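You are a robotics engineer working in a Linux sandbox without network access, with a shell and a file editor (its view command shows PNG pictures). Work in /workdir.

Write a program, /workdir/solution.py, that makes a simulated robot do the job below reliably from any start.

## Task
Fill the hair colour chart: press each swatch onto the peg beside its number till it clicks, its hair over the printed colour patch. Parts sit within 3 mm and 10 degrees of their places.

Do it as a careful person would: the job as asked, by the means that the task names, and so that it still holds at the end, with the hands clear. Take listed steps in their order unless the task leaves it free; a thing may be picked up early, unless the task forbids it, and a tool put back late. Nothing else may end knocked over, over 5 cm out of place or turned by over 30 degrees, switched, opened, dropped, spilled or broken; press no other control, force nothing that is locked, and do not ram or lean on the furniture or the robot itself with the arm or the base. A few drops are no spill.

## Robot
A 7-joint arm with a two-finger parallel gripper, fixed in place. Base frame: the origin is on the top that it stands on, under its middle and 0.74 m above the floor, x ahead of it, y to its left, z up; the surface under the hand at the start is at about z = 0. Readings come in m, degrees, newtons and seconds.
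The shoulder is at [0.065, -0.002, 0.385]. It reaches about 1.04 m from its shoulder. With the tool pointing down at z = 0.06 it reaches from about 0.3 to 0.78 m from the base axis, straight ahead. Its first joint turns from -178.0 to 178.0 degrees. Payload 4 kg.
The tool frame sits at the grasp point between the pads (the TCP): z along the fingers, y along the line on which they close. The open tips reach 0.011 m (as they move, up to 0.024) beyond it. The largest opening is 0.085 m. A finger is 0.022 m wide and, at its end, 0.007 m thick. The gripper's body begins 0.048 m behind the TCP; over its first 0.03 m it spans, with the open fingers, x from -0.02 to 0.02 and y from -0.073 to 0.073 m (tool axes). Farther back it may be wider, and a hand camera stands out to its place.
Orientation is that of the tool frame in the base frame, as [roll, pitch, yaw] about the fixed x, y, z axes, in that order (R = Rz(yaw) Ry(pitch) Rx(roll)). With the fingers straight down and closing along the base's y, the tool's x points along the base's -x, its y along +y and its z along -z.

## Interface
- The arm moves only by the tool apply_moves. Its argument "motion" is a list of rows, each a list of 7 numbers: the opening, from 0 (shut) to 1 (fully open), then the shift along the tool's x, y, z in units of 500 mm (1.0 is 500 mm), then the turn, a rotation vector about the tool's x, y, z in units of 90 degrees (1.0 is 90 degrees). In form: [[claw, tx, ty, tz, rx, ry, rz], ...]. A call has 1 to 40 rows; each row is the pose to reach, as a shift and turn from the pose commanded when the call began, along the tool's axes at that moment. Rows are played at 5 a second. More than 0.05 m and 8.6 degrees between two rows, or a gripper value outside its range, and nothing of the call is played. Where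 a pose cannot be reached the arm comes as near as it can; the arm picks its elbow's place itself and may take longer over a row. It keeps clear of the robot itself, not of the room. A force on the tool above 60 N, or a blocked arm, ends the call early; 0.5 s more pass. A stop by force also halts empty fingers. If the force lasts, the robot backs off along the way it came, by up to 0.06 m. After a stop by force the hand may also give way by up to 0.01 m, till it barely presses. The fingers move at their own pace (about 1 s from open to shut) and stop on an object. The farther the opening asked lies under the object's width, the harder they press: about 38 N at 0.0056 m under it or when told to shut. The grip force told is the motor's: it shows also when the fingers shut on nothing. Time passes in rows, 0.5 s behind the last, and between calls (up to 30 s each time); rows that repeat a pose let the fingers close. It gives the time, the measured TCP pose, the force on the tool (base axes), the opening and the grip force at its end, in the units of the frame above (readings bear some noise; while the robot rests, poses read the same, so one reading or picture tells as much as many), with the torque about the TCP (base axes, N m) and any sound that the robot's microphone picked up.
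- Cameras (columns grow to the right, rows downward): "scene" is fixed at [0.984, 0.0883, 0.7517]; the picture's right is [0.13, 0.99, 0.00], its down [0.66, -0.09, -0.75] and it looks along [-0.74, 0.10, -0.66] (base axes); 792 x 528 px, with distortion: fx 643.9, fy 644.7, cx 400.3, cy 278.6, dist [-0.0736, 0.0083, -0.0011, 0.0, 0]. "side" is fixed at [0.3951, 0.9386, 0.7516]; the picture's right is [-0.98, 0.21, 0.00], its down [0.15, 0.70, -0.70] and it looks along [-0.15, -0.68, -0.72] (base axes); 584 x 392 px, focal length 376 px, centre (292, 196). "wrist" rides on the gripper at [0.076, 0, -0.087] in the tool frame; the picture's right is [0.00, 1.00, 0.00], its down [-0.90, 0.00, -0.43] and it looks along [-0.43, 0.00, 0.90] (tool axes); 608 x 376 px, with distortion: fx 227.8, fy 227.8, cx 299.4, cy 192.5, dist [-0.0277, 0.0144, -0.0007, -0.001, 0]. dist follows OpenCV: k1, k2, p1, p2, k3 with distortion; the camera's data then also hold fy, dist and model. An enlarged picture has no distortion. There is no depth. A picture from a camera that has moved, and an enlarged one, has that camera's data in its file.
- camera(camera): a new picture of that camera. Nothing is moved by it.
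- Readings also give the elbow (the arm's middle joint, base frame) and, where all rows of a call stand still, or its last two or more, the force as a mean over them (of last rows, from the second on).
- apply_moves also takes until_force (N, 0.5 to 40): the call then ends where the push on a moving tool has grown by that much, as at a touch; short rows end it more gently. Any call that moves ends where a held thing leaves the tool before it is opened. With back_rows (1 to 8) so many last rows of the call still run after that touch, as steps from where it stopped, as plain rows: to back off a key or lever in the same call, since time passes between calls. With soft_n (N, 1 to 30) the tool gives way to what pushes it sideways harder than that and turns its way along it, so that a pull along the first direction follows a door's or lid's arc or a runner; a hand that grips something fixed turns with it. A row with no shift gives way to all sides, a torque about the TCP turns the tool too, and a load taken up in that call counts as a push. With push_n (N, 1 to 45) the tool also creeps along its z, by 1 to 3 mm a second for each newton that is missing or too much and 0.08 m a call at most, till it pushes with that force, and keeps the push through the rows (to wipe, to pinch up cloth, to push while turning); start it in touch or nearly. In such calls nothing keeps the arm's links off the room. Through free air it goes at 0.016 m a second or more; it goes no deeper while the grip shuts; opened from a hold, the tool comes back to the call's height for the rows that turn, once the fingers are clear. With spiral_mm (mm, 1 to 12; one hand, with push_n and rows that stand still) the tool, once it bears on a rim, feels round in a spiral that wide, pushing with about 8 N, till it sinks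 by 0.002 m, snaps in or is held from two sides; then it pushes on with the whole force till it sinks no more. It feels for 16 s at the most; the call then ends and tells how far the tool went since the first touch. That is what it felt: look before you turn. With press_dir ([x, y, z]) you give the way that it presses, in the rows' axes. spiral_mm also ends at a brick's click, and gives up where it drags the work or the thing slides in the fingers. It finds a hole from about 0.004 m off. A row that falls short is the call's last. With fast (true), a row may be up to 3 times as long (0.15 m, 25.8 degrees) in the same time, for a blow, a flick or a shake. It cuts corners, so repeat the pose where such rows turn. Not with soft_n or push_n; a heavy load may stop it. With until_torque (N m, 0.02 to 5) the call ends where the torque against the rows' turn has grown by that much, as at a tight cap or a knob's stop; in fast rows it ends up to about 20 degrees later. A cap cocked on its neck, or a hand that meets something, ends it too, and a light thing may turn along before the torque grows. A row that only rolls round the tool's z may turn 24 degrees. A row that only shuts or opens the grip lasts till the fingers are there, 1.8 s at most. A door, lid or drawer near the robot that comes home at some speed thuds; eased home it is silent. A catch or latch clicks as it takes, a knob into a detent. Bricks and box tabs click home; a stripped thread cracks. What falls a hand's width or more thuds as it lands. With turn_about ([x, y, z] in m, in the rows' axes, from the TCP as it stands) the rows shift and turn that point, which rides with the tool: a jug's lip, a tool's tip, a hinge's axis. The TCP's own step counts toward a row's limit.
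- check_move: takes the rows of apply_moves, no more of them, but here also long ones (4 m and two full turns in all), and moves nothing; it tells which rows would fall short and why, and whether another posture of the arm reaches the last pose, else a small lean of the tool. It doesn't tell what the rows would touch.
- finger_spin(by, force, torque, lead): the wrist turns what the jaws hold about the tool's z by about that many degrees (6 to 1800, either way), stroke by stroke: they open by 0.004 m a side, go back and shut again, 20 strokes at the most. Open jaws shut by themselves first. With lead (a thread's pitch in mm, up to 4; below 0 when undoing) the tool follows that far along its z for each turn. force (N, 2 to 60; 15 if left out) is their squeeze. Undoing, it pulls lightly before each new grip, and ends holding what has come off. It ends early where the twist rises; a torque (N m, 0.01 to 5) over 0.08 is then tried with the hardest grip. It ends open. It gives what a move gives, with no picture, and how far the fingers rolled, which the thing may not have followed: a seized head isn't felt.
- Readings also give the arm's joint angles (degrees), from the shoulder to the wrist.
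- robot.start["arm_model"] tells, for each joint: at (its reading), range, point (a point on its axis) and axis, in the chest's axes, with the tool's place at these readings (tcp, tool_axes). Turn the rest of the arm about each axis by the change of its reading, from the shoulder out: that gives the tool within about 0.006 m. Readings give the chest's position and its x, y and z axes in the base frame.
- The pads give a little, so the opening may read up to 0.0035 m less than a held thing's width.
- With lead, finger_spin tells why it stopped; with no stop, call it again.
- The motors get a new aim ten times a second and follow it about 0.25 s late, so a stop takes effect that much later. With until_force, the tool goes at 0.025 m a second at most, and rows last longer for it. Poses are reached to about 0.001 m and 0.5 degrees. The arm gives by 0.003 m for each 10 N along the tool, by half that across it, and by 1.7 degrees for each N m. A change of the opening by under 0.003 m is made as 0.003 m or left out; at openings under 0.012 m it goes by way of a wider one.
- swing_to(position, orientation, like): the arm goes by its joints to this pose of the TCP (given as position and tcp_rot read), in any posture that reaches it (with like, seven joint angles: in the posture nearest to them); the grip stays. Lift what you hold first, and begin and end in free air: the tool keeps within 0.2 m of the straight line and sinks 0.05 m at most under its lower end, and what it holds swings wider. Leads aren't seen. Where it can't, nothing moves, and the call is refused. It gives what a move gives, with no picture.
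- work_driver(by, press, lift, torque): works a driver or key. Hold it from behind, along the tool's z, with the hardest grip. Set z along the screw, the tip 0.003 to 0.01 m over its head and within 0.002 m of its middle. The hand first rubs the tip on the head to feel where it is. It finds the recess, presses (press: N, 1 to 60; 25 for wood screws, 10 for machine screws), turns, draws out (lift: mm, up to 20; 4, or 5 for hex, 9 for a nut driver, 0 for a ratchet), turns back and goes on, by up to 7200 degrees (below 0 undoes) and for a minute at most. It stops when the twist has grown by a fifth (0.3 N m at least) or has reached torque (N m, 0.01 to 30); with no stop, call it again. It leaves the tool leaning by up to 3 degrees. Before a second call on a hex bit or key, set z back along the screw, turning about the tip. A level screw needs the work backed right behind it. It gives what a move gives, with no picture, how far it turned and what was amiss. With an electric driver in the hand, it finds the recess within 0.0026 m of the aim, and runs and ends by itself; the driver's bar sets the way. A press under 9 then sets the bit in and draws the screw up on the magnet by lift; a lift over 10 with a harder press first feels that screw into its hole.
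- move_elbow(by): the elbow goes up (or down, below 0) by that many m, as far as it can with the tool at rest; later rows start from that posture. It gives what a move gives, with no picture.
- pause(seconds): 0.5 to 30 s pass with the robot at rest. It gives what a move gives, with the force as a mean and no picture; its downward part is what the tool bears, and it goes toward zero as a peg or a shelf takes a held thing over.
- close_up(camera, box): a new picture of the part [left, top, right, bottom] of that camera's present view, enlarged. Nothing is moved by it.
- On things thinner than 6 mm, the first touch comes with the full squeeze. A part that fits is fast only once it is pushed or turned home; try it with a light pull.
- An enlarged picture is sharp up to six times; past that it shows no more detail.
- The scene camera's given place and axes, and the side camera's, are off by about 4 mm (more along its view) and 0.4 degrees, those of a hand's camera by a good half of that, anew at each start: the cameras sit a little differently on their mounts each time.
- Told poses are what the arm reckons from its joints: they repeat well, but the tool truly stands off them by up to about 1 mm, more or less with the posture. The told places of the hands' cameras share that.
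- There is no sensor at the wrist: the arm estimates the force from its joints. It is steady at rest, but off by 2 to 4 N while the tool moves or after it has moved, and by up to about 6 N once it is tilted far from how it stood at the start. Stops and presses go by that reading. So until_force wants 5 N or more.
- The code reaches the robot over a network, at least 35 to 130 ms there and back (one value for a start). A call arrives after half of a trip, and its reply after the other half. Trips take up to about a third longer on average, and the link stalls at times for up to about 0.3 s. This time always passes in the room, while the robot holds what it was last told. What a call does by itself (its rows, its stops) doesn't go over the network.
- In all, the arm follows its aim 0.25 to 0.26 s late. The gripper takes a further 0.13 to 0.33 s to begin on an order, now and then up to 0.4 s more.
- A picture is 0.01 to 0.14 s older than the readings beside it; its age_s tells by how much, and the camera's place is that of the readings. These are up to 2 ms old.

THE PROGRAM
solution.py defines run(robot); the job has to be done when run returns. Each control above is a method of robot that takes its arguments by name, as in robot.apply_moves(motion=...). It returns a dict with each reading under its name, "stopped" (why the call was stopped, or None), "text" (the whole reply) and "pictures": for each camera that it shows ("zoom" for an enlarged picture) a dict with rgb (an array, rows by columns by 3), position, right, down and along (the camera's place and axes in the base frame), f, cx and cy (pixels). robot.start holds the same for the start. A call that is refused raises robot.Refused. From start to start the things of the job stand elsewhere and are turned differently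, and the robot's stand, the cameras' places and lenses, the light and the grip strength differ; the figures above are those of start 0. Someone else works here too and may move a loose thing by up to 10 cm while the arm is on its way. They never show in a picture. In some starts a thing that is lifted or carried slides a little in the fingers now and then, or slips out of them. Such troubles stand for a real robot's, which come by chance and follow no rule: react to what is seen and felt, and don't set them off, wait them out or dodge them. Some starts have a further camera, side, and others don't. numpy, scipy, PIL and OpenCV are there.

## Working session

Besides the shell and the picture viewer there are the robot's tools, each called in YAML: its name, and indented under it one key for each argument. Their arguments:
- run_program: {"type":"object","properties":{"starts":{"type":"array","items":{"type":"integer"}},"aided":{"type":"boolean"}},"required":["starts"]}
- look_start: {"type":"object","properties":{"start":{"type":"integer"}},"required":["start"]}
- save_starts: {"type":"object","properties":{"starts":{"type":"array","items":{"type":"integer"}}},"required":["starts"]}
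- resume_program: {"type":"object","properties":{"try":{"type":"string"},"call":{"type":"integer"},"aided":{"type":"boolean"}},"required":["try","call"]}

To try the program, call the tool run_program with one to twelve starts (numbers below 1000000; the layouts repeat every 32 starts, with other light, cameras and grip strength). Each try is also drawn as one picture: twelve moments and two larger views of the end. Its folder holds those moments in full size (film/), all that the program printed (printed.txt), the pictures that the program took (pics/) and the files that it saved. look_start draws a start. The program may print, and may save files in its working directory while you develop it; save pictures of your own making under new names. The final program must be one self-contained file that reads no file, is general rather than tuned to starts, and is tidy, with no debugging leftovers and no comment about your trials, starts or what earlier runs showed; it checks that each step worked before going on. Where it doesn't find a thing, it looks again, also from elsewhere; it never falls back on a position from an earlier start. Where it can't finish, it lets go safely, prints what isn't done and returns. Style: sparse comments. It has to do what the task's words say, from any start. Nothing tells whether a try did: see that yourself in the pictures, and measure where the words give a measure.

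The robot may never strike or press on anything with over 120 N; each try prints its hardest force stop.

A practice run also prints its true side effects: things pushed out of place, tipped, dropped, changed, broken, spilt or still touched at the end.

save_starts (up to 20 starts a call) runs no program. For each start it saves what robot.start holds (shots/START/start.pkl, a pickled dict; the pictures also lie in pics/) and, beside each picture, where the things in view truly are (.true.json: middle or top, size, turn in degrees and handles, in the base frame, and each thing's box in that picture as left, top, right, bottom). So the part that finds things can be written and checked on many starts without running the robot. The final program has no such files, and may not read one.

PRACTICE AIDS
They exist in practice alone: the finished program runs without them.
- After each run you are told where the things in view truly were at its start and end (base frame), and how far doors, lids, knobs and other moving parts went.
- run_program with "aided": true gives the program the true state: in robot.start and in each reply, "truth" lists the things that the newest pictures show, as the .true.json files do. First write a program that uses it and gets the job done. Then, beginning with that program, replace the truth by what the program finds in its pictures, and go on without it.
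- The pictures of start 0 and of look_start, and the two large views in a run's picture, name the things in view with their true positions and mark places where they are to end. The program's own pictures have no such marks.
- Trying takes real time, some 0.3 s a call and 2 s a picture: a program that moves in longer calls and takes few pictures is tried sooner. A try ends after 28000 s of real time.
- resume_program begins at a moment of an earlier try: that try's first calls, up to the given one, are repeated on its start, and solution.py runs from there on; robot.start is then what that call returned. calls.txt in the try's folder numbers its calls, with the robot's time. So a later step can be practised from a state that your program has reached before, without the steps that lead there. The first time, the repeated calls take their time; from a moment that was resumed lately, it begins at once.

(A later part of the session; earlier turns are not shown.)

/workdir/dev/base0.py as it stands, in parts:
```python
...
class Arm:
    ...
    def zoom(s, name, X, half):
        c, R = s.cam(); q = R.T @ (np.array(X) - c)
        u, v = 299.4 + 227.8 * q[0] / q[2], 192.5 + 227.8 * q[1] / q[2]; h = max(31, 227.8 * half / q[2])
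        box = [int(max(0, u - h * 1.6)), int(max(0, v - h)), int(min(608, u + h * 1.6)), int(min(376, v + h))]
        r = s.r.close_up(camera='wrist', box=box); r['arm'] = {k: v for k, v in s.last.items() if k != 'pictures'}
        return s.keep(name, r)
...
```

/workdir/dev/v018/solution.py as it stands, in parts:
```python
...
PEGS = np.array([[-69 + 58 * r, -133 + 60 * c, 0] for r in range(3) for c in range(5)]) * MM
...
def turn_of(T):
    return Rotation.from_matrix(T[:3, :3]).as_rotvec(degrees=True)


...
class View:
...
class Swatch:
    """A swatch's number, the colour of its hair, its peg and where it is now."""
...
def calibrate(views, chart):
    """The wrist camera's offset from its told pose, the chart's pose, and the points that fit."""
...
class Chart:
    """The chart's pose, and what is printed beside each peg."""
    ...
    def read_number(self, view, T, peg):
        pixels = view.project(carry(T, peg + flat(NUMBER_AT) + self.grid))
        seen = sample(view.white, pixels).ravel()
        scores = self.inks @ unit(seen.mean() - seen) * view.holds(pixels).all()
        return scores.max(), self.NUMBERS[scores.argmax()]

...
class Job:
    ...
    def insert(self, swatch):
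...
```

run_program:
  starts: [96,97,98,99,101,102,103,104,105,107,109,111]

```text
start 96: the program ran to its end; ended at 500 s after 398 calls; force stops 0; side effects: none; picture: runs/018_start96/film.png
truly, at the start (base frame, m): black hair swatch middle [0.415, -0.071, 0.016], turned -99.0 degrees; chestnut hair swatch middle [0.386, 0.004, 0.016], turned 90.0 degrees; ash hair swatch middle [0.386, 0.514, 0.016], turned 85.0 degrees; golden hair swatch middle [0.456, 0.041, 0.011], turned 168.0 degrees; blonde hair swatch middle [0.321, 0.629, 0.016], turned -139.0 degrees; cherry hair swatch middle [0.363, 0.462, 0.016], turned 45.0 degrees; copper hair swatch middle [0.247, 0.506, 0.015], turned -38.0 degrees; honey hair swatch middle [0.301, -0.01, 0.016], turned -79.0 degrees; slate hair swatch middle [0.229, -0.056, 0.012], turned -96.0 degrees; silver hair swatch middle [0.296, 0.57, 0.016], turned 82.0 degrees; rose hair swatch middle [0.283, -0.123, 0.016], turned -147.0 degrees; violet hair swatch middle [0.296, 0.059, 0.016], turned 88.0 degrees; navy hair swatch middle [0.386, 0.573, 0.016], turned 95.0 degrees; lagoon hair swatch middle [0.358, -0.054, 0.016], turned 5.0 degrees; moss hair swatch middle [0.253, 0.637, 0.016], turned -169.0 degrees; hair colour chart middle [0.345, 0.26, 0.019], turned 90.0 degrees
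truly, at the end (base frame, m): black hair swatch middle [0.292, 0.127, 0.03], turned 91.0 degrees; chestnut hair swatch middle [0.292, 0.187, 0.03], turned 90.0 degrees; ash hair swatch middle [0.292, 0.247, 0.03], turned 90.0 degrees; golden hair swatch middle [0.292, 0.307, 0.03], turned 88.0 degrees; blonde hair swatch middle [0.292, 0.367, 0.03], turned 90.0 degrees; cherry hair swatch middle [0.35, 0.127, 0.03], turned 90.0 degrees; copper hair swatch middle [0.35, 0.187, 0.03], turned 90.0 degrees; honey hair swatch middle [0.35, 0.247, 0.03], turned 91.0 degrees; slate hair swatch middle [0.35, 0.307, 0.03], turned 90.0 degrees; silver hair swatch middle [0.35, 0.367, 0.03], turned 90.0 degrees; rose hair swatch middle [0.408, 0.127, 0.03], turned 89.0 degrees; violet hair swatch middle [0.408, 0.187, 0.03], turned 90.0 degrees; navy hair swatch middle [0.408, 0.247, 0.03], turned 90.0 degrees; lagoon hair swatch middle [0.408, 0.307, 0.03], turned 90.0 degrees; moss hair swatch middle [0.408, 0.367, 0.03], turned 90.0 degrees; hair colour chart middle [0.346, 0.26, 0.019], turned 90.0 degrees
All swatches are on their pegs.

start 97: the program ran to its end; ended at 472 s after 402 calls; force stops 0; side effects: none; picture: runs/018_start97/film.png
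truly, at the start (base frame, m): black hair swatch middle [0.383, -0.058, 0.016], turned 158.0 degrees; chestnut hair swatch middle [0.386, 0.054, 0.016], turned 90.0 degrees; ash hair swatch middle [0.431, 0.557, 0.015], turned 80.0 degrees; golden hair swatch middle [0.386, 0.111, 0.016], turned 95.0 degrees; blonde hair swatch middle [0.417, 0.702, 0.015], turned 144.0 degrees; cherry hair swatch middle [0.304, 0.514, 0.016], turned -170.0 degrees; copper hair swatch middle [0.296, 0.567, 0.016], turned 93.0 degrees; honey hair swatch middle [0.246, 0.06, 0.015], turned 104.0 degrees; slate hair swatch middle [0.273, -0.002, 0.016], turned 133.0 degrees; silver hair swatch middle [0.274, 0.621, 0.016], turned -47.0 degrees; rose hair swatch middle [0.296, -0.056, 0.016], turned 98.0 degrees; violet hair swatch middle [0.296, 0.109, 0.016], turned 88.0 degrees; navy hair swatch middle [0.386, 0.623, 0.016], turned 95.0 degrees; lagoon hair swatch middle [0.36, -0.002, 0.016], turned 91.0 degrees; moss hair swatch middle [0.296, 0.679, 0.016], turned 95.0 degrees; hair colour chart middle [0.345, 0.31, 0.019], turned 90.0 degrees
truly, at the end (base frame, m): black hair swatch middle [0.292, 0.177, 0.03], turned 90.0 degrees; chestnut hair swatch middle [0.292, 0.237, 0.03], turned 90.0 degrees; ash hair swatch middle [0.292, 0.297, 0.03], turned 89.0 degrees; golden hair swatch middle [0.292, 0.357, 0.03], turned 90.0 degrees; blonde hair swatch middle [0.292, 0.417, 0.03], turned 90.0 degrees; cherry hair swatch middle [0.35, 0.177, 0.03], turned 90.0 degrees; copper hair swatch middle [0.35, 0.237, 0.03], turned 90.0 degrees; honey hair swatch middle [0.35, 0.297, 0.03], turned 90.0 degrees; slate hair swatch middle [0.35, 0.357, 0.03], turned 90.0 degrees;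 silver hair swatch middle [0.35, 0.418, 0.03], turned 91.0 degrees; rose hair swatch middle [0.408, 0.177, 0.03], turned 90.0 degrees; violet hair swatch middle [0.408, 0.237, 0.03], turned 90.0 degrees; navy hair swatch middle [0.408, 0.297, 0.03], turned 90.0 degrees; lagoon hair swatch middle [0.408, 0.357, 0.03], turned 90.0 degrees; moss hair swatch middle [0.408, 0.417, 0.03], turned 90.0 degrees; hair colour chart middle [0.346, 0.31, 0.019], turned 90.0 degrees
All swatches are on their pegs.

start 98: the program ran to its end; ended at 514 s after 424 calls; force stops 0; side effects: none; picture: runs/018_start98/film.png
truly, at the start (base frame, m): black hair swatch middle [0.386, -0.157, 0.016], turned 93.0 degrees; chestnut hair swatch middle [0.386, -0.046, 0.016], turned 90.0 degrees; ash hair swatch middle [0.386, 0.464, 0.016], turned 85.0 degrees; golden hair swatch middle [0.461, 0.005, 0.012], turned 52.0 degrees; blonde hair swatch middle [0.386, 0.579, 0.016], turned 93.0 degrees; cherry hair swatch middle [0.386, 0.411, 0.016], turned 94.0 degrees; copper hair swatch middle [0.296, 0.467, 0.016], turned 93.0 degrees; honey hair swatch middle [0.314, -0.056, 0.016], turned -89.0 degrees; slate hair swatch middle [0.238, -0.119, 0.014], turned 30.0 degrees; silver hair swatch middle [0.296, 0.52, 0.016], turned 82.0 degrees; rose hair swatch middle [0.279, -0.187, 0.016], turned 64.0 degrees; violet hair swatch middle [0.296, 0.009, 0.016], turned 88.0 degrees; navy hair swatch middle [0.386, 0.523, 0.016], turned 95.0 degrees; lagoon hair swatch middle [0.386, -0.101, 0.016], turned 95.0 degrees; moss hair swatch middle [0.231, 0.536, 0.011], turned -18.0 degrees; hair colour chart middle [0.345, 0.21, 0.019], turned 90.0 degrees
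truly, at the end (base frame, m): black hair swatch middle [0.292, 0.077, 0.03], turned 90.0 degrees; chestnut hair swatch middle [0.292, 0.137, 0.03], turned 90.0 degrees; ash hair swatch middle [0.292, 0.197, 0.03], turned 90.0 degrees; golden hair swatch middle [0.292, 0.257, 0.03], turned 90.0 degrees; blonde hair swatch middle [0.292, 0.317, 0.03], turned 90.0 degrees; cherry hair swatch middle [0.35, 0.077, 0.03], turned 90.0 degrees; copper hair swatch middle [0.35, 0.137, 0.03], turned 90.0 degrees; honey hair swatch middle [0.35, 0.197, 0.03], turned 90.0 degrees; slate hair swatch middle [0.35, 0.257, 0.03], turned 90.0 degrees; silver hair swatch middle [0.35, 0.317, 0.03], turned 90.0 degrees; rose hair swatch middle [0.408, 0.077, 0.03], turned 90.0 degrees; violet hair swatch middle [0.408, 0.137, 0.03], turned 90.0 degrees; navy hair swatch middle [0.408, 0.197, 0.03], turned 90.0 degrees; lagoon hair swatch middle [0.408, 0.257, 0.03], turned 90.0 degrees; moss hair swatch middle [0.408, 0.317, 0.03], turned 90.0 degrees; hair colour chart middle [0.345, 0.21, 0.019], turned 90.0 degrees
Swatch 10: stopped in row 5: the held thing left the tool; the commanded pose is now the measured one
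Swatch 34: stopped in row 13: the held thing left the tool; the commanded pose is now the measured one
All swatches are on their pegs.

start 99: the program ran to its end; ended at 728 s after 561 calls; force stops 0; side effects: none; picture: runs/018_start99/film.png
truly, at the start (base frame, m): black hair swatch middle [0.407, -0.06, 0.016], turned -73.0 degrees; chestnut hair swatch middle [0.415, 0.057, 0.016], turned 121.0 degrees; ash hair swatch middle [0.386, 0.564, 0.016], turned 85.0 degrees; golden hair swatch middle [0.397, 0.11, 0.016], turned 81.0 degrees; blonde hair swatch middle [0.365, 0.681, 0.016], turned 124.0 degrees; cherry hair swatch middle [0.46, 0.51, 0.012], turned -68.0 degrees; copper hair swatch middle [0.299, 0.555, 0.016], turned -45.0 degrees; honey hair swatch middle [0.261, 0.07, 0.015], turned -92.0 degrees; slate hair swatch middle [0.305, 0.004, 0.016], turned -175.0 degrees; silver hair swatch middle [0.296, 0.62, 0.016], turned 82.0 degrees; rose hair swatch middle [0.238, -0.073, 0.013], turned 33.0 degrees; violet hair swatch middle [0.296, 0.109, 0.016], turned 88.0 degrees; navy hair swatch middle [0.41, 0.617, 0.016], turned -177.0 degrees; lagoon hair swatch middle [0.423, -0.001, 0.016], turned 69.0 degrees; moss hair swatch middle [0.296, 0.679, 0.016], turned 95.0 degrees; hair colour chart middle [0.345, 0.31, 0.019], turned 90.0 degrees
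truly, at the end (base frame, m): black hair swatch middle [0.292, 0.177, 0.03], turned 90.0 degrees; chestnut hair swatch middle [0.292, 0.237, 0.03], turned 90.0 degrees; ash hair swatch middle [0.292, 0.297, 0.03], turned 90.0 degrees; golden hair swatch middle [0.292, 0.357, 0.03], turned 90.0 degrees; blonde hair swatch middle [0.292, 0.417, 0.03], turned 90.0 degrees; cherry hair swatch middle [0.35, 0.177, 0.03], turned 90.0 degrees; copper hair swatch middle [0.35, 0.237, 0.03], turned 90.0 degrees; honey hair swatch middle [0.35, 0.298, 0.03], turned 90.0 degrees; slate hair swatch middle [0.35, 0.357, 0.03], turned 90.0 degrees; silver hair swatch middle [0.35, 0.417, 0.03], turned 90.0 degrees; rose hair swatch middle [0.408, 0.177, 0.03], turned 90.0 degrees; violet hair swatch middle [0.408, 0.237, 0.03], turned 90.0 degrees; navy hair swatch middle [0.408, 0.298, 0.03], turned 91.0 degrees; lagoon hair swatch middle [0.408, 0.357, 0.03], turned 90.0 degrees; moss hair swatch middle [0.408, 0.417, 0.03], turned 90.0 degrees; hair colour chart middle [0.346, 0.31, 0.019], turned 90.0 degrees
Swatch 1: stopped in row 11: the held thing left the tool; the commanded pose is now the measured one
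Swatch 1: the jaws missed it
Swatch 48: stopped in row 8: the held thing left the tool; the commanded pose is now the measured one
Swatch 52: its label does not show in the hand
All swatches are on their pegs.

start 101: the program ran to its end; ended at 573 s after 470 calls; force stops 0; side effects: none; picture: runs/018_start101/film.png
truly, at the start (base frame, m): black hair swatch middle [0.386, -0.057, 0.016], turned 93.0 degrees; chestnut hair swatch middle [0.386, 0.054, 0.016], turned 90.0 degrees; ash hair swatch middle [0.386, 0.564, 0.016], turned 85.0 degrees; golden hair swatch middle [0.452, 0.099, 0.013], turned -56.0 degrees; blonde hair swatch middle [0.368, 0.645, 0.016], turned -143.0 degrees; cherry hair swatch middle [0.458, 0.509, 0.012], turned -32.0 degrees; copper hair swatch middle [0.26, 0.561, 0.016], turned -41.0 degrees; honey hair swatch middle [0.296, 0.055, 0.016], turned 95.0 degrees; slate hair swatch middle [0.296, -0.002, 0.016], turned 89.0 degrees; silver hair swatch middle [0.296, 0.62, 0.016], turned 82.0 degrees; rose hair swatch middle [0.282, -0.103, 0.011], turned -81.0 degrees; violet hair swatch middle [0.296, 0.109, 0.016], turned 88.0 degrees; navy hair swatch middle [0.454, 0.619, 0.012], turned 170.0 degrees; lagoon hair swatch middle [0.386, -0.001, 0.016], turned 95.0 degrees; moss hair swatch middle [0.298, 0.664, 0.016], turned 86.0 degrees; hair colour chart middle [0.345, 0.31, 0.019], turned 90.0 degrees
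truly, at the end (base frame, m): black hair swatch middle [0.292, 0.178, 0.03], turned 90.0 degrees; chestnut hair swatch middle [0.292, 0.238, 0.03], turned 90.0 degrees; ash hair swatch middle [0.292, 0.298, 0.03], turned 90.0 degrees; golden hair swatch middle [0.292, 0.358, 0.03], turned 90.0 degrees; blonde hair swatch middle [0.292, 0.418, 0.03], turned 90.0 degrees; cherry hair swatch middle [0.35, 0.178, 0.03], turned 90.0 degrees; copper hair swatch middle [0.35, 0.238, 0.03], turned 90.0 degrees; honey hair swatch middle [0.35, 0.298, 0.03], turned 90.0 degrees; slate hair swatch middle [0.35, 0.358, 0.03], turned 90.0 degrees; silver hair swatch middle [0.35, 0.418, 0.03], turned 90.0 degrees; rose hair swatch middle [0.408, 0.178, 0.03], turned 90.0 degrees; violet hair swatch middle [0.408, 0.238, 0.03], turned 90.0 degrees; navy hair swatch middle [0.408, 0.298, 0.03], turned 90.0 degrees; lagoon hair swatch middle [0.408, 0.358, 0.03], turned 90.0 degrees; moss hair swatch middle [0.408, 0.418, 0.03], turned 90.0 degrees; hair colour chart middle [0.346, 0.311, 0.019], turned 90.0 degrees
Swatch 8: stopped in row 9: the held thing left the tool; the commanded pose is now the measured one
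Swatch 57: the jaws missed it
Swatch 63: stopped in row 8: the held thing left the tool; the commanded pose is now the measured one
All swatches are on their pegs.

start 102: the program ran to its end; ended at 173 s after 123 calls; force stops 0; side effects: none; picture: runs/018_start102/film.png
truly, at the start (base frame, m): black hair swatch middle [0.453, -0.032, 0.013], turned 35.0 degrees; chestnut hair swatch middle [0.452, 0.051, 0.014], turned 116.0 degrees; ash hair swatch middle [0.307, 0.548, 0.016], turned -134.0 degrees; golden hair swatch middle [0.388, 0.109, 0.016], turned -170.0 degrees; blonde hair swatch middle [0.458, 0.695, 0.012], turned -44.0 degrees; cherry hair swatch middle [0.421, 0.506, 0.016], turned 61.0 degrees; copper hair swatch middle [0.227, 0.575, 0.012], turned -145.0 degrees; honey hair swatch middle [0.296, 0.055, 0.016], turned 95.0 degrees; slate hair swatch middle [0.296, -0.002, 0.016], turned 89.0 degrees; silver hair swatch middle [0.296, 0.62, 0.016], turned 82.0 degrees; rose hair swatch middle [0.288, -0.056, 0.016], turned -119.0 degrees; violet hair swatch middle [0.296, 0.109, 0.016], turned 88.0 degrees; navy hair swatch middle [0.386, 0.623, 0.016], turned 95.0 degrees; lagoon hair swatch middle [0.386, -0.001, 0.016], turned 95.0 degrees; moss hair swatch middle [0.296, 0.679, 0.016], turned 95.0 degrees; hair colour chart middle [0.345, 0.31, 0.019], turned 90.0 degrees
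truly, at the end (base frame, m): black hair swatch middle [0.453, -0.032, 0.013], turned 35.0 degrees; chestnut hair swatch middle [0.452, 0.051, 0.014], turned 116.0 degrees; ash hair swatch middle [0.307, 0.548, 0.016], turned -134.0 degrees; golden hair swatch middle [0.388, 0.109, 0.016], turned -170.0 degrees; blonde hair swatch middle [0.458, 0.695, 0.012], turned -44.0 degrees; cherry hair swatch middle [0.421, 0.506, 0.016], turned 61.0 degrees; copper hair swatch middle [0.227, 0.575, 0.012], turned -145.0 degrees; honey hair swatch middle [0.296, 0.055, 0.016], turned 95.0 degrees; slate hair swatch middle [0.296, -0.002, 0.016], turned 89.0 degrees; silver hair swatch middle [0.296, 0.62, 0.016], turned 82.0 degrees; rose hair swatch middle [0.288, -0.056, 0.016], turned -119.0 degrees; violet hair swatch middle [0.296, 0.109, 0.016], turned 88.0 degrees; navy hair swatch middle [0.386, 0.623, 0.016], turned 95.0 degrees; lagoon hair swatch middle [0.386, -0.001, 0.016], turned 95.0 degrees; moss hair swatch middle [0.296, 0.679, 0.016], turned 95.0 degrees
Looking for the chart again: a number on the chart is unreadable
Looking for the chart again: a number on the chart is unreadable
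Looking for the chart again: a number on the chart is unreadable
Looking for the chart again: a number on the chart is unreadable
Looking for the chart again: a number on the chart is unreadable
Stopped: the chart was not found
Swatches not done: all

start 103: the program ran to its end; ended at 475 s after 390 calls; force stops 0; side effects: none; picture: runs/018_start103/film.png
truly, at the start (base frame, m): black hair swatch middle [0.375, -0.017, 0.016], turned -168.0 degrees; chestnut hair swatch middle [0.491, 0.125, 0.008], turned 132.0 degrees; ash hair swatch middle [0.386, 0.614, 0.016], turned 85.0 degrees; golden hair swatch middle [0.386, 0.161, 0.016], turned 95.0 degrees; blonde hair swatch middle [0.436, 0.738, 0.016], turned 144.0 degrees; cherry hair swatch middle [0.386, 0.561, 0.016], turned 94.0 degrees; copper hair swatch middle [0.296, 0.617, 0.016], turned 93.0 degrees; honey hair swatch middle [0.295, 0.104, 0.016], turned 25.0 degrees; slate hair swatch middle [0.296, 0.048, 0.016], turned 89.0 degrees; silver hair swatch middle [0.296, 0.67, 0.016], turned 82.0 degrees; rose hair swatch middle [0.311, -0.005, 0.016], turned -174.0 degrees; violet hair swatch middle [0.296, 0.159, 0.016], turned 88.0 degrees; navy hair swatch middle [0.386, 0.673, 0.016], turned 95.0 degrees; lagoon hair swatch middle [0.445, 0.053, 0.014], turned -76.0 degrees; moss hair swatch middle [0.286, 0.729, 0.016], turned -79.0 degrees; hair colour chart middle [0.345, 0.36, 0.019], turned 90.0 degrees
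truly, at the end (base frame, m): black hair swatch middle [0.292, 0.228, 0.03], turned 90.0 degrees; chestnut hair swatch middle [0.292, 0.288, 0.03], turned 90.0 degrees; ash hair swatch middle [0.292, 0.348, 0.03], turned 90.0 degrees; golden hair swatch middle [0.292, 0.408, 0.03], turned 90.0 degrees; blonde hair swatch middle [0.292, 0.468, 0.03], turned 90.0 degrees; cherry hair swatch middle [0.35, 0.228, 0.03], turned 90.0 degrees; copper hair swatch middle [0.35, 0.288, 0.03], turned 90.0 degrees; honey hair swatch middle [0.35, 0.348, 0.03], turned 90.0 degrees; slate hair swatch middle [0.35, 0.408, 0.03], turned 90.0 degrees; silver hair swatch middle [0.35, 0.468, 0.03], turned 90.0 degrees; rose hair swatch middle [0.408, 0.228, 0.03], turned 90.0 degrees; violet hair swatch middle [0.408, 0.288, 0.03], turned 90.0 degrees; navy hair swatch middle [0.408, 0.348, 0.03], turned 90.0 degrees; lagoon hair swatch middle [0.408, 0.408, 0.03], turned 90.0 degrees; moss hair swatch middle [0.408, 0.468, 0.03], turned 90.0 degrees; hair colour chart middle [0.346, 0.361, 0.019], turned 90.0 degrees
All swatches are on their pegs.

start 104: the program ran to its end; ended at 496 s after 408 calls; force stops 0; side effects: none; picture: runs/018_start104/film.png
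truly, at the start (base frame, m): black hair swatch middle [0.336, -0.107, 0.016], turned 93.0 degrees; chestnut hair swatch middle [0.373, 0.002, 0.016], turned -102.0 degrees; ash hair swatch middle [0.336, 0.514, 0.016], turned 85.0 degrees; golden hair swatch middle [0.336, 0.061, 0.016], turned 95.0 degrees; blonde hair swatch middle [0.32, 0.628, 0.016], turned -45.0 degrees; cherry hair swatch middle [0.336, 0.461, 0.016], turned 94.0 degrees; copper hair swatch middle [0.232, 0.509, 0.016], turned 84.0 degrees; honey hair swatch middle [0.262, -0.006, 0.016], turned 61.0 degrees; slate hair swatch middle [0.246, -0.052, 0.016], turned 89.0 degrees; silver hair swatch middle [0.246, 0.57, 0.016], turned 82.0 degrees; rose hair swatch middle [0.269, -0.131, 0.016], turned -177.0 degrees; violet hair swatch middle [0.246, 0.059, 0.016], turned 88.0 degrees; navy hair swatch middle [0.336, 0.573, 0.016], turned 95.0 degrees; lagoon hair swatch middle [0.336, -0.051, 0.016], turned 95.0 degrees; moss hair swatch middle [0.232, 0.619, 0.016], turned -107.0 degrees; hair colour chart middle [0.295, 0.26, 0.019], turned 90.0 degrees
truly, at the end (base frame, m): black hair swatch middle [0.242, 0.127, 0.03], turned 90.0 degrees; chestnut hair swatch middle [0.242, 0.187, 0.03], turned 90.0 degrees; ash hair swatch middle [0.242, 0.247, 0.03], turned 90.0 degrees; golden hair swatch middle [0.242, 0.307, 0.03], turned 90.0 degrees; blonde hair swatch middle [0.242, 0.367, 0.03], turned 90.0 degrees; cherry hair swatch middle [0.3, 0.127, 0.03], turned 90.0 degrees; copper hair swatch middle [0.3, 0.187, 0.03], turned 90.0 degrees; honey hair swatch middle [0.3, 0.247, 0.03], turned 90.0 degrees; slate hair swatch middle [0.3, 0.307, 0.03], turned 90.0 degrees; silver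 hair swatch middle [0.3, 0.367, 0.03], turned 90.0 degrees; rose hair swatch middle [0.358, 0.127, 0.03], turned 90.0 degrees; violet hair swatch middle [0.358, 0.187, 0.03], turned 90.0 degrees; navy hair swatch middle [0.358, 0.247, 0.03], turned 90.0 degrees; lagoon hair swatch middle [0.358, 0.307, 0.03], turned 90.0 degrees; moss hair swatch middle [0.358, 0.367, 0.03], turned 90.0 degrees; hair colour chart middle [0.295, 0.26, 0.019], turned 90.0 degrees
All swatches are on their pegs.

start 105: the program ran to its end; ended at 547 s after 443 calls; force stops 0; side effects: none; picture: runs/018_start105/film.png
truly, at the start (base frame, m): black hair swatch middle [0.327, -0.102, 0.016], turned -122.0 degrees; chestnut hair swatch middle [0.379, 0.002, 0.016], turned -98.0 degrees; ash hair swatch middle [0.386, 0.515, 0.016], turned 85.0 degrees; golden hair swatch middle [0.367, 0.049, 0.016], turned 108.0 degrees; blonde hair swatch middle [0.326, 0.643, 0.016], turned -67.0 degrees; cherry hair swatch middle [0.358, 0.46, 0.016], turned 136.0 degrees; copper hair swatch middle [0.296, 0.517, 0.016], turned 93.0 degrees; honey hair swatch middle [0.231, 0.008, 0.012], turned 136.0 degrees; slate hair swatch middle [0.296, -0.052, 0.016], turned 89.0 degrees; silver hair swatch middle [0.275, 0.556, 0.016], turned 88.0 degrees; rose hair swatch middle [0.232, -0.116, 0.011], turned -12.0 degrees; violet hair swatch middle [0.296, 0.059, 0.016], turned 88.0 degrees; navy hair swatch middle [0.386, 0.573, 0.016], turned 95.0 degrees; lagoon hair swatch middle [0.386, -0.051, 0.016], turned 95.0 degrees; moss hair swatch middle [0.26, 0.629, 0.016], turned 107.0 degrees; hair colour chart middle [0.345, 0.26, 0.019], turned 90.0 degrees
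truly, at the end (base frame, m): black hair swatch middle [0.292, 0.128, 0.03], turned 90.0 degrees; chestnut hair swatch middle [0.292, 0.188, 0.03], turned 90.0 degrees; ash hair swatch middle [0.292, 0.247, 0.03], turned 90.0 degrees; golden hair swatch middle [0.292, 0.307, 0.03], turned 90.0 degrees; blonde hair swatch middle [0.292, 0.368, 0.03], turned 90.0 degrees; cherry hair swatch middle [0.35, 0.127, 0.03], turned 88.0 degrees; copper hair swatch middle [0.35, 0.188, 0.03], turned 90.0 degrees; honey hair swatch middle [0.35, 0.248, 0.03], turned 90.0 degrees; slate hair swatch middle [0.35, 0.308, 0.03], turned 90.0 degrees; silver hair swatch middle [0.35, 0.367, 0.03], turned 90.0 degrees; rose hair swatch middle [0.408, 0.128, 0.03], turned 90.0 degrees; violet hair swatch middle [0.408, 0.188, 0.03], turned 90.0 degrees; navy hair swatch middle [0.408, 0.248, 0.03], turned 91.0 degrees; lagoon hair swatch middle [0.408, 0.307, 0.03], turned 90.0 degrees; moss hair swatch middle [0.408, 0.368, 0.03], turned 90.0 degrees; hair colour chart middle [0.346, 0.261, 0.019], turned 90.0 degrees
Swatch 1: stopped in row 5: the held thing left the tool; the commanded pose is now the measured one
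Swatch 52: its label does not show in the hand
All swatches are on their pegs.

start 107: the program ran to its end; ended at 647 s after 508 calls; force stops 0; side effects: none; picture: runs/018_start107/film.png
truly, at the start (base frame, m): black hair swatch middle [0.407, -0.072, 0.016], turned -34.0 degrees; chestnut hair swatch middle [0.46, 0.042, 0.012], turned -61.0 degrees; ash hair swatch middle [0.452, 0.574, 0.013], turned 155.0 degrees; golden hair swatch middle [0.457, 0.119, 0.012], turned -109.0 degrees; blonde hair swatch middle [0.386, 0.679, 0.016], turned 93.0 degrees; cherry hair swatch middle [0.439, 0.516, 0.015], turned 104.0 degrees; copper hair swatch middle [0.247, 0.56, 0.017], turned 56.0 degrees; honey hair swatch middle [0.296, 0.055, 0.016], turned 95.0 degrees; slate hair swatch middle [0.312, -0.043, 0.016], turned -41.0 degrees; silver hair swatch middle [0.324, 0.625, 0.016], turned 158.0 degrees; rose hair swatch middle [0.234, -0.075, 0.012], turned -156.0 degrees; violet hair swatch middle [0.296, 0.109, 0.016], turned 88.0 degrees; navy hair swatch middle [0.386, 0.623, 0.016], turned 95.0 degrees; lagoon hair swatch middle [0.386, -0.001, 0.016], turned 95.0 degrees; moss hair swatch middle [0.296, 0.679, 0.016], turned 95.0 degrees; hair colour chart middle [0.345, 0.31, 0.019], turned 90.0 degrees
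truly, at the end (base frame, m): black hair swatch middle [0.292, 0.178, 0.03], turned 90.0 degrees; chestnut hair swatch middle [0.292, 0.238, 0.03], turned 90.0 degrees; ash hair swatch middle [0.292, 0.298, 0.03], turned 91.0 degrees; golden hair swatch middle [0.292, 0.358, 0.03], turned 90.0 degrees; blonde hair swatch middle [0.292, 0.418, 0.03], turned 90.0 degrees; cherry hair swatch middle [0.35, 0.178, 0.03], turned 90.0 degrees; copper hair swatch middle [0.35, 0.238, 0.03], turned 93.0 degrees; honey hair swatch middle [0.35, 0.297, 0.03], turned 90.0 degrees; slate hair swatch middle [0.35, 0.358, 0.03], turned 90.0 degrees; silver hair swatch middle [0.35, 0.418, 0.03], turned 90.0 degrees; rose hair swatch middle [0.408, 0.178, 0.03], turned 90.0 degrees; violet hair swatch middle [0.408, 0.238, 0.03], turned 90.0 degrees; navy hair swatch middle [0.408, 0.298, 0.03], turned 91.0 degrees; lagoon hair swatch middle [0.408, 0.358, 0.03], turned 90.0 degrees; moss hair swatch middle [0.408, 0.418, 0.03], turned 90.0 degrees; hair colour chart middle [0.346, 0.311, 0.019], turned 90.0 degrees
Swatch 45: stopped in row 11: the held thing left the tool; the commanded pose is now the measured one
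Swatch 52: stopped in row 17: the held thing left the tool; the commanded pose is now the measured one
Swatch 63: stopped in row 9: the held thing left the tool; the commanded pose is now the measured one
All swatches are on their pegs.

start 109: the program ran to its end; ended at 481 s after 395 calls; force stops 0; side effects: none; picture: runs/018_start109/film.png
truly, at the start (base frame, m): black hair swatch middle [0.386, -0.057, 0.016], turned 93.0 degrees; chestnut hair swatch middle [0.463, 0.076, 0.012], turned -82.0 degrees; ash hair swatch middle [0.386, 0.565, 0.016], turned 85.0 degrees; golden hair swatch middle [0.369, 0.113, 0.016], turned 125.0 degrees; blonde hair swatch middle [0.368, 0.687, 0.016], turned -18.0 degrees; cherry hair swatch middle [0.386, 0.511, 0.016], turned 94.0 degrees; copper hair swatch middle [0.319, 0.548, 0.016], turned 53.0 degrees; honey hair swatch middle [0.296, 0.055, 0.016], turned 95.0 degrees; slate hair swatch middle [0.296, -0.002, 0.016], turned 89.0 degrees; silver hair swatch middle [0.244, 0.622, 0.015], turned -28.0 degrees; rose hair swatch middle [0.299, -0.078, 0.015], turned -29.0 degrees; violet hair swatch middle [0.296, 0.109, 0.016], turned 88.0 degrees; navy hair swatch middle [0.405, 0.62, 0.016], turned 0.0 degrees; lagoon hair swatch middle [0.442, 0.013, 0.015], turned 83.0 degrees; moss hair swatch middle [0.307, 0.686, 0.016], turned -59.0 degrees; hair colour chart middle [0.345, 0.31, 0.019], turned 90.0 degrees
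truly, at the end (base frame, m): black hair swatch middle [0.292, 0.178, 0.03], turned 90.0 degrees; chestnut hair swatch middle [0.292, 0.238, 0.03], turned 90.0 degrees; ash hair swatch middle [0.292, 0.298, 0.03], turned 90.0 degrees; golden hair swatch middle [0.292, 0.358, 0.03], turned 90.0 degrees; blonde hair swatch middle [0.292, 0.418, 0.03], turned 90.0 degrees; cherry hair swatch middle [0.35, 0.178, 0.03], turned 90.0 degrees; copper hair swatch middle [0.35, 0.238, 0.03], turned 90.0 degrees; honey hair swatch middle [0.35, 0.298, 0.03], turned 90.0 degrees; slate hair swatch middle [0.35, 0.358, 0.03], turned 90.0 degrees; silver hair swatch middle [0.35, 0.418, 0.03], turned 90.0 degrees; rose hair swatch middle [0.408, 0.178, 0.03], turned 90.0 degrees; violet hair swatch middle [0.408, 0.238, 0.03], turned 90.0 degrees; navy hair swatch middle [0.408, 0.298, 0.03], turned 91.0 degrees; lagoon hair swatch middle [0.408, 0.358, 0.03], turned 90.0 degrees; moss hair swatch middle [0.408, 0.418, 0.03], turned 90.0 degrees; hair colour chart middle [0.346, 0.311, 0.019], turned 90.0 degrees
All swatches are on their pegs.

start 111: the program ran to its end; ended at 470 s after 398 calls; force stops 0; side effects: none; picture: runs/018_start111/film.png
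truly, at the start (base frame, m): black hair swatch middle [0.386, -0.107, 0.016], turned 93.0 degrees; chestnut hair swatch middle [0.402, 0.005, 0.016], turned -47.0 degrees; ash hair swatch middle [0.386, 0.514, 0.016], turned 85.0 degrees; golden hair swatch middle [0.386, 0.061, 0.016], turned 95.0 degrees; blonde hair swatch middle [0.371, 0.634, 0.016], turned 122.0 degrees; cherry hair swatch middle [0.444, 0.453, 0.014], turned -91.0 degrees; copper hair swatch middle [0.315, 0.495, 0.016], turned -98.0 degrees; honey hair swatch middle [0.29, 0.024, 0.016], turned 0.0 degrees; slate hair swatch middle [0.235, -0.028, 0.013], turned -63.0 degrees; silver hair swatch middle [0.296, 0.57, 0.016], turned 82.0 degrees; rose hair swatch middle [0.248, -0.116, 0.015], turned 85.0 degrees; violet hair swatch middle [0.327, 0.059, 0.016], turned 0.0 degrees; navy hair swatch middle [0.453, 0.546, 0.014], turned 46.0 degrees; lagoon hair swatch middle [0.386, -0.051, 0.016], turned 95.0 degrees; moss hair swatch middle [0.296, 0.629, 0.016], turned 95.0 degrees; hair colour chart middle [0.345, 0.26, 0.019], turned 90.0 degrees
truly, at the end (base frame, m): black hair swatch middle [0.292, 0.127, 0.03], turned 90.0 degrees; chestnut hair swatch middle [0.292, 0.187, 0.03], turned 90.0 degrees; ash hair swatch middle [0.292, 0.247, 0.03], turned 90.0 degrees; golden hair swatch middle [0.292, 0.307, 0.03], turned 90.0 degrees; blonde hair swatch middle [0.292, 0.367, 0.03], turned 90.0 degrees; cherry hair swatch middle [0.35, 0.127, 0.03], turned 90.0 degrees; copper hair swatch middle [0.35, 0.187, 0.03], turned 90.0 degrees; honey hair swatch middle [0.35, 0.247, 0.03], turned 90.0 degrees; slate hair swatch middle [0.35, 0.307, 0.03], turned 90.0 degrees; silver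 hair swatch middle [0.35, 0.368, 0.03], turned 91.0 degrees; rose hair swatch middle [0.408, 0.128, 0.03], turned 91.0 degrees; violet hair swatch middle [0.408, 0.187, 0.03], turned 90.0 degrees; navy hair swatch middle [0.408, 0.247, 0.03], turned 91.0 degrees; lagoon hair swatch middle [0.408, 0.307, 0.03], turned 90.0 degrees; moss hair swatch middle [0.408, 0.367, 0.03], turned 89.0 degrees; hair colour chart middle [0.346, 0.26, 0.019], turned 90.0 degrees
All swatches are on their pegs.
```

```bash
cd /workdir/runs/018_start102; ls pics | head -40; head -30 calls.txt; cat pics/$(ls pics | grep zoom | grep json | head -1)
```

```text
000_scene.json
000_scene.png
000_side.json
000_side.png
000_wrist.json
000_wrist.png
001_scene.json
001_scene.png
002_side.json
002_side.png
003_wrist.json
003_wrist.png
006_zoom.json
006_zoom.png
007_wrist.json
007_wrist.png
011_zoom.json
011_zoom.png
012_wrist.json
012_wrist.png
017_zoom.json
017_zoom.png
018_wrist.json
018_wrist.png
023_zoom.json
023_zoom.png
024_wrist.json
024_wrist.png
028_scene.json
028_scene.png
029_side.json
029_side.png
030_wrist.json
030_wrist.png
034_zoom.json
034_zoom.png
035_wrist.json
035_wrist.png
040_zoom.json
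040_zoom.png
1 0.5 s camera
2 0.6 s camera
3 0.7 s camera
4 2.2 s check_move
5 4.4 s apply_moves
6 4.5 s close_up
7 4.6 s camera
8 4.7 s check_move
9 9.5 s apply_moves
10 9.5 s close_up
11 9.6 s camera
12 9.7 s check_move
13 12.7 s apply_moves
14 16.8 s apply_moves
15 16.9 s close_up
16 16.9 s camera
17 17.0 s check_move
18 19.8 s apply_moves
19 22.6 s apply_moves
20 22.7 s close_up
21 22.7 s camera
22 25.1 s check_move
23 29.5 s apply_moves
24 29.6 s camera
25 29.7 s camera
26 29.8 s camera
27 31.5 s check_move
28 35.9 s apply_moves
29 36.0 s close_up
30 36.0 s camera
{"position": [0.3082, 0.2684, 0.2793], "right": [-0.0013, 1.0, 0.0002], "down": [0.9038, 0.001, 0.4279], "along": [0.4279, 0.0007, -0.9038], "f": 368.6, "cx": 304.6, "cy": 306.2, "age_s": 0.092}
```

View /workdir/runs/018_start102/film.png

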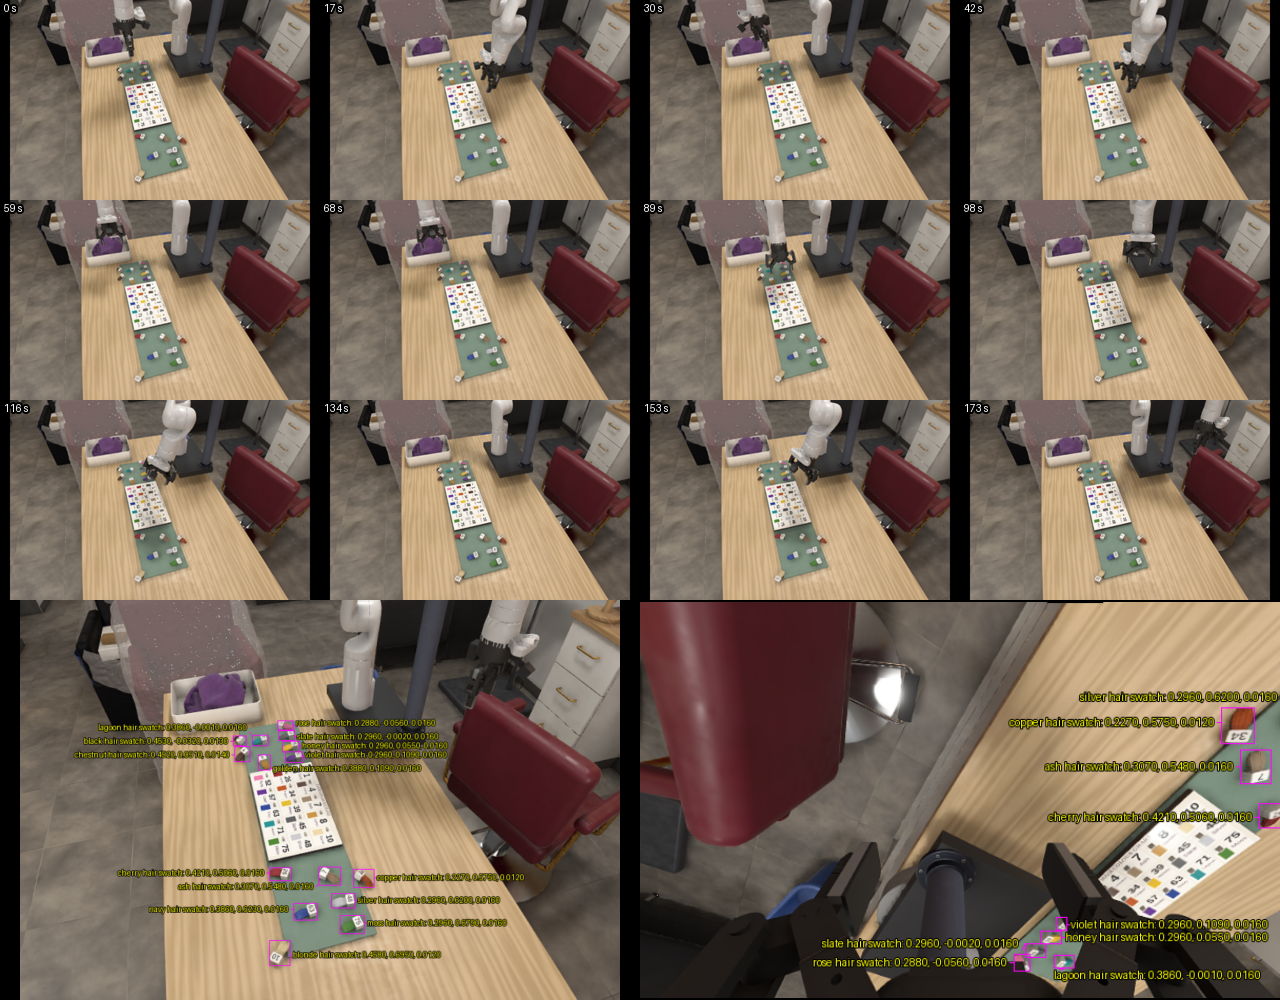

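```bash
cd /workdir/dev; cat > t22.py <<'EOF'
import sys,json,glob; sys.dont_write_bytecode=True; sys.path.insert(0,'..')
from solution import *
from PIL import Image
np.set_printoptions(suppress=True,precision=2,linewidth=200)
def load(p):
    d=json.load(open(p[:-4]+'.json')); d['rgb']=np.array(Image.open(p).convert('RGB')); return d
def closes(run,k=0):
    fs=sorted(glob.glob(f'../runs/{run}/pics/*zoom.png'),key=lambda p:int(p.split('/')[-1].split('_')[0]))[4*k:4*k+4]
    close=[View(load(p)) for p in fs]
    mount,T,hits=calibrate(close,max(map(spot_chart,close),key=first)[1])
    for v in close: v.T=v.told@mount
    return fs,close,mount,T,hits
if __name__=='__main__':
  for run in sys.argv[1:]:
    fs,close,mount,T,hits=closes(run)
    print(run,hits,T[:3,3]*1000,turn_of(T),mount[:3,3]*1000,turn_of(mount))
    Chart.read_field=lambda s,v,p:Swatch('1',0,p)
    c=Chart(T,close)
    for peg in PEGS: print([(round(float(a),2),b) for a,b in (c.read_number(v,T,peg) for v in close)])
    ims=[cv2.imread(p) for p in fs]
    h=max(i.shape[0] for i in ims); w=max(i.shape[1] for i in ims)
    ims=[cv2.copyMakeBorder(i,0,h-i.shape[0],0,w-i.shape[1],0) for i in ims]
    cv2.imwrite('../v/m.png',np.vstack([np.hstack(ims[:2]),np.hstack(ims[2:])]))
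EOF
python3 t22.py 018_start102
```

```text
018_start102 [449 386 366 431] [345.65 310.54  21.89] [ 0.04 -0.03  0.65] [-3.59 -0.28 -2.89] [-0.2   0.44 -1.21]
[(0.98, '1'), (0.69, '1'), (0.97, '1'), (0.98, '1')]
[(0.92, '4'), (0.98, '4'), (0.99, '4'), (0.97, '4')]
[(0.99, '7'), (0.99, '7'), (0.93, '7'), (0.98, '7')]
[(0.98, '8'), (0.98, '8'), (0.95, '8'), (0.96, '8')]
[(0.0, '1'), (-0.0, '1'), (0.8, '10'), (0.0, '1')]
[(0.97, '26'), (0.91, '26'), (0.99, '26'), (0.97, '26')]
[(0.97, '34'), (0.96, '34'), (0.97, '34'), (0.97, '34')]
[(0.98, '39'), (0.97, '39'), (0.97, '39'), (0.96, '39')]
[(0.97, '45'), (0.97, '45'), (0.92, '45'), (0.93, '45')]
[(0.99, '48'), (0.0, '1'), (0.83, '48'), (0.0, '1')]
[(0.98, '52'), (0.79, '52'), (0.99, '52'), (0.97, '52')]
[(0.96, '57'), (0.87, '57'), (0.96, '57'), (0.98, '57')]
[(0.98, '63'), (0.9, '63'), (0.96, '63'), (0.94, '63')]
[(0.97, '71'), (0.95, '71'), (0.86, '71'), (0.9, '71')]
[(0.98, '75'), (0.0, '1'), (0.77, '75'), (0.0, '1')]
```

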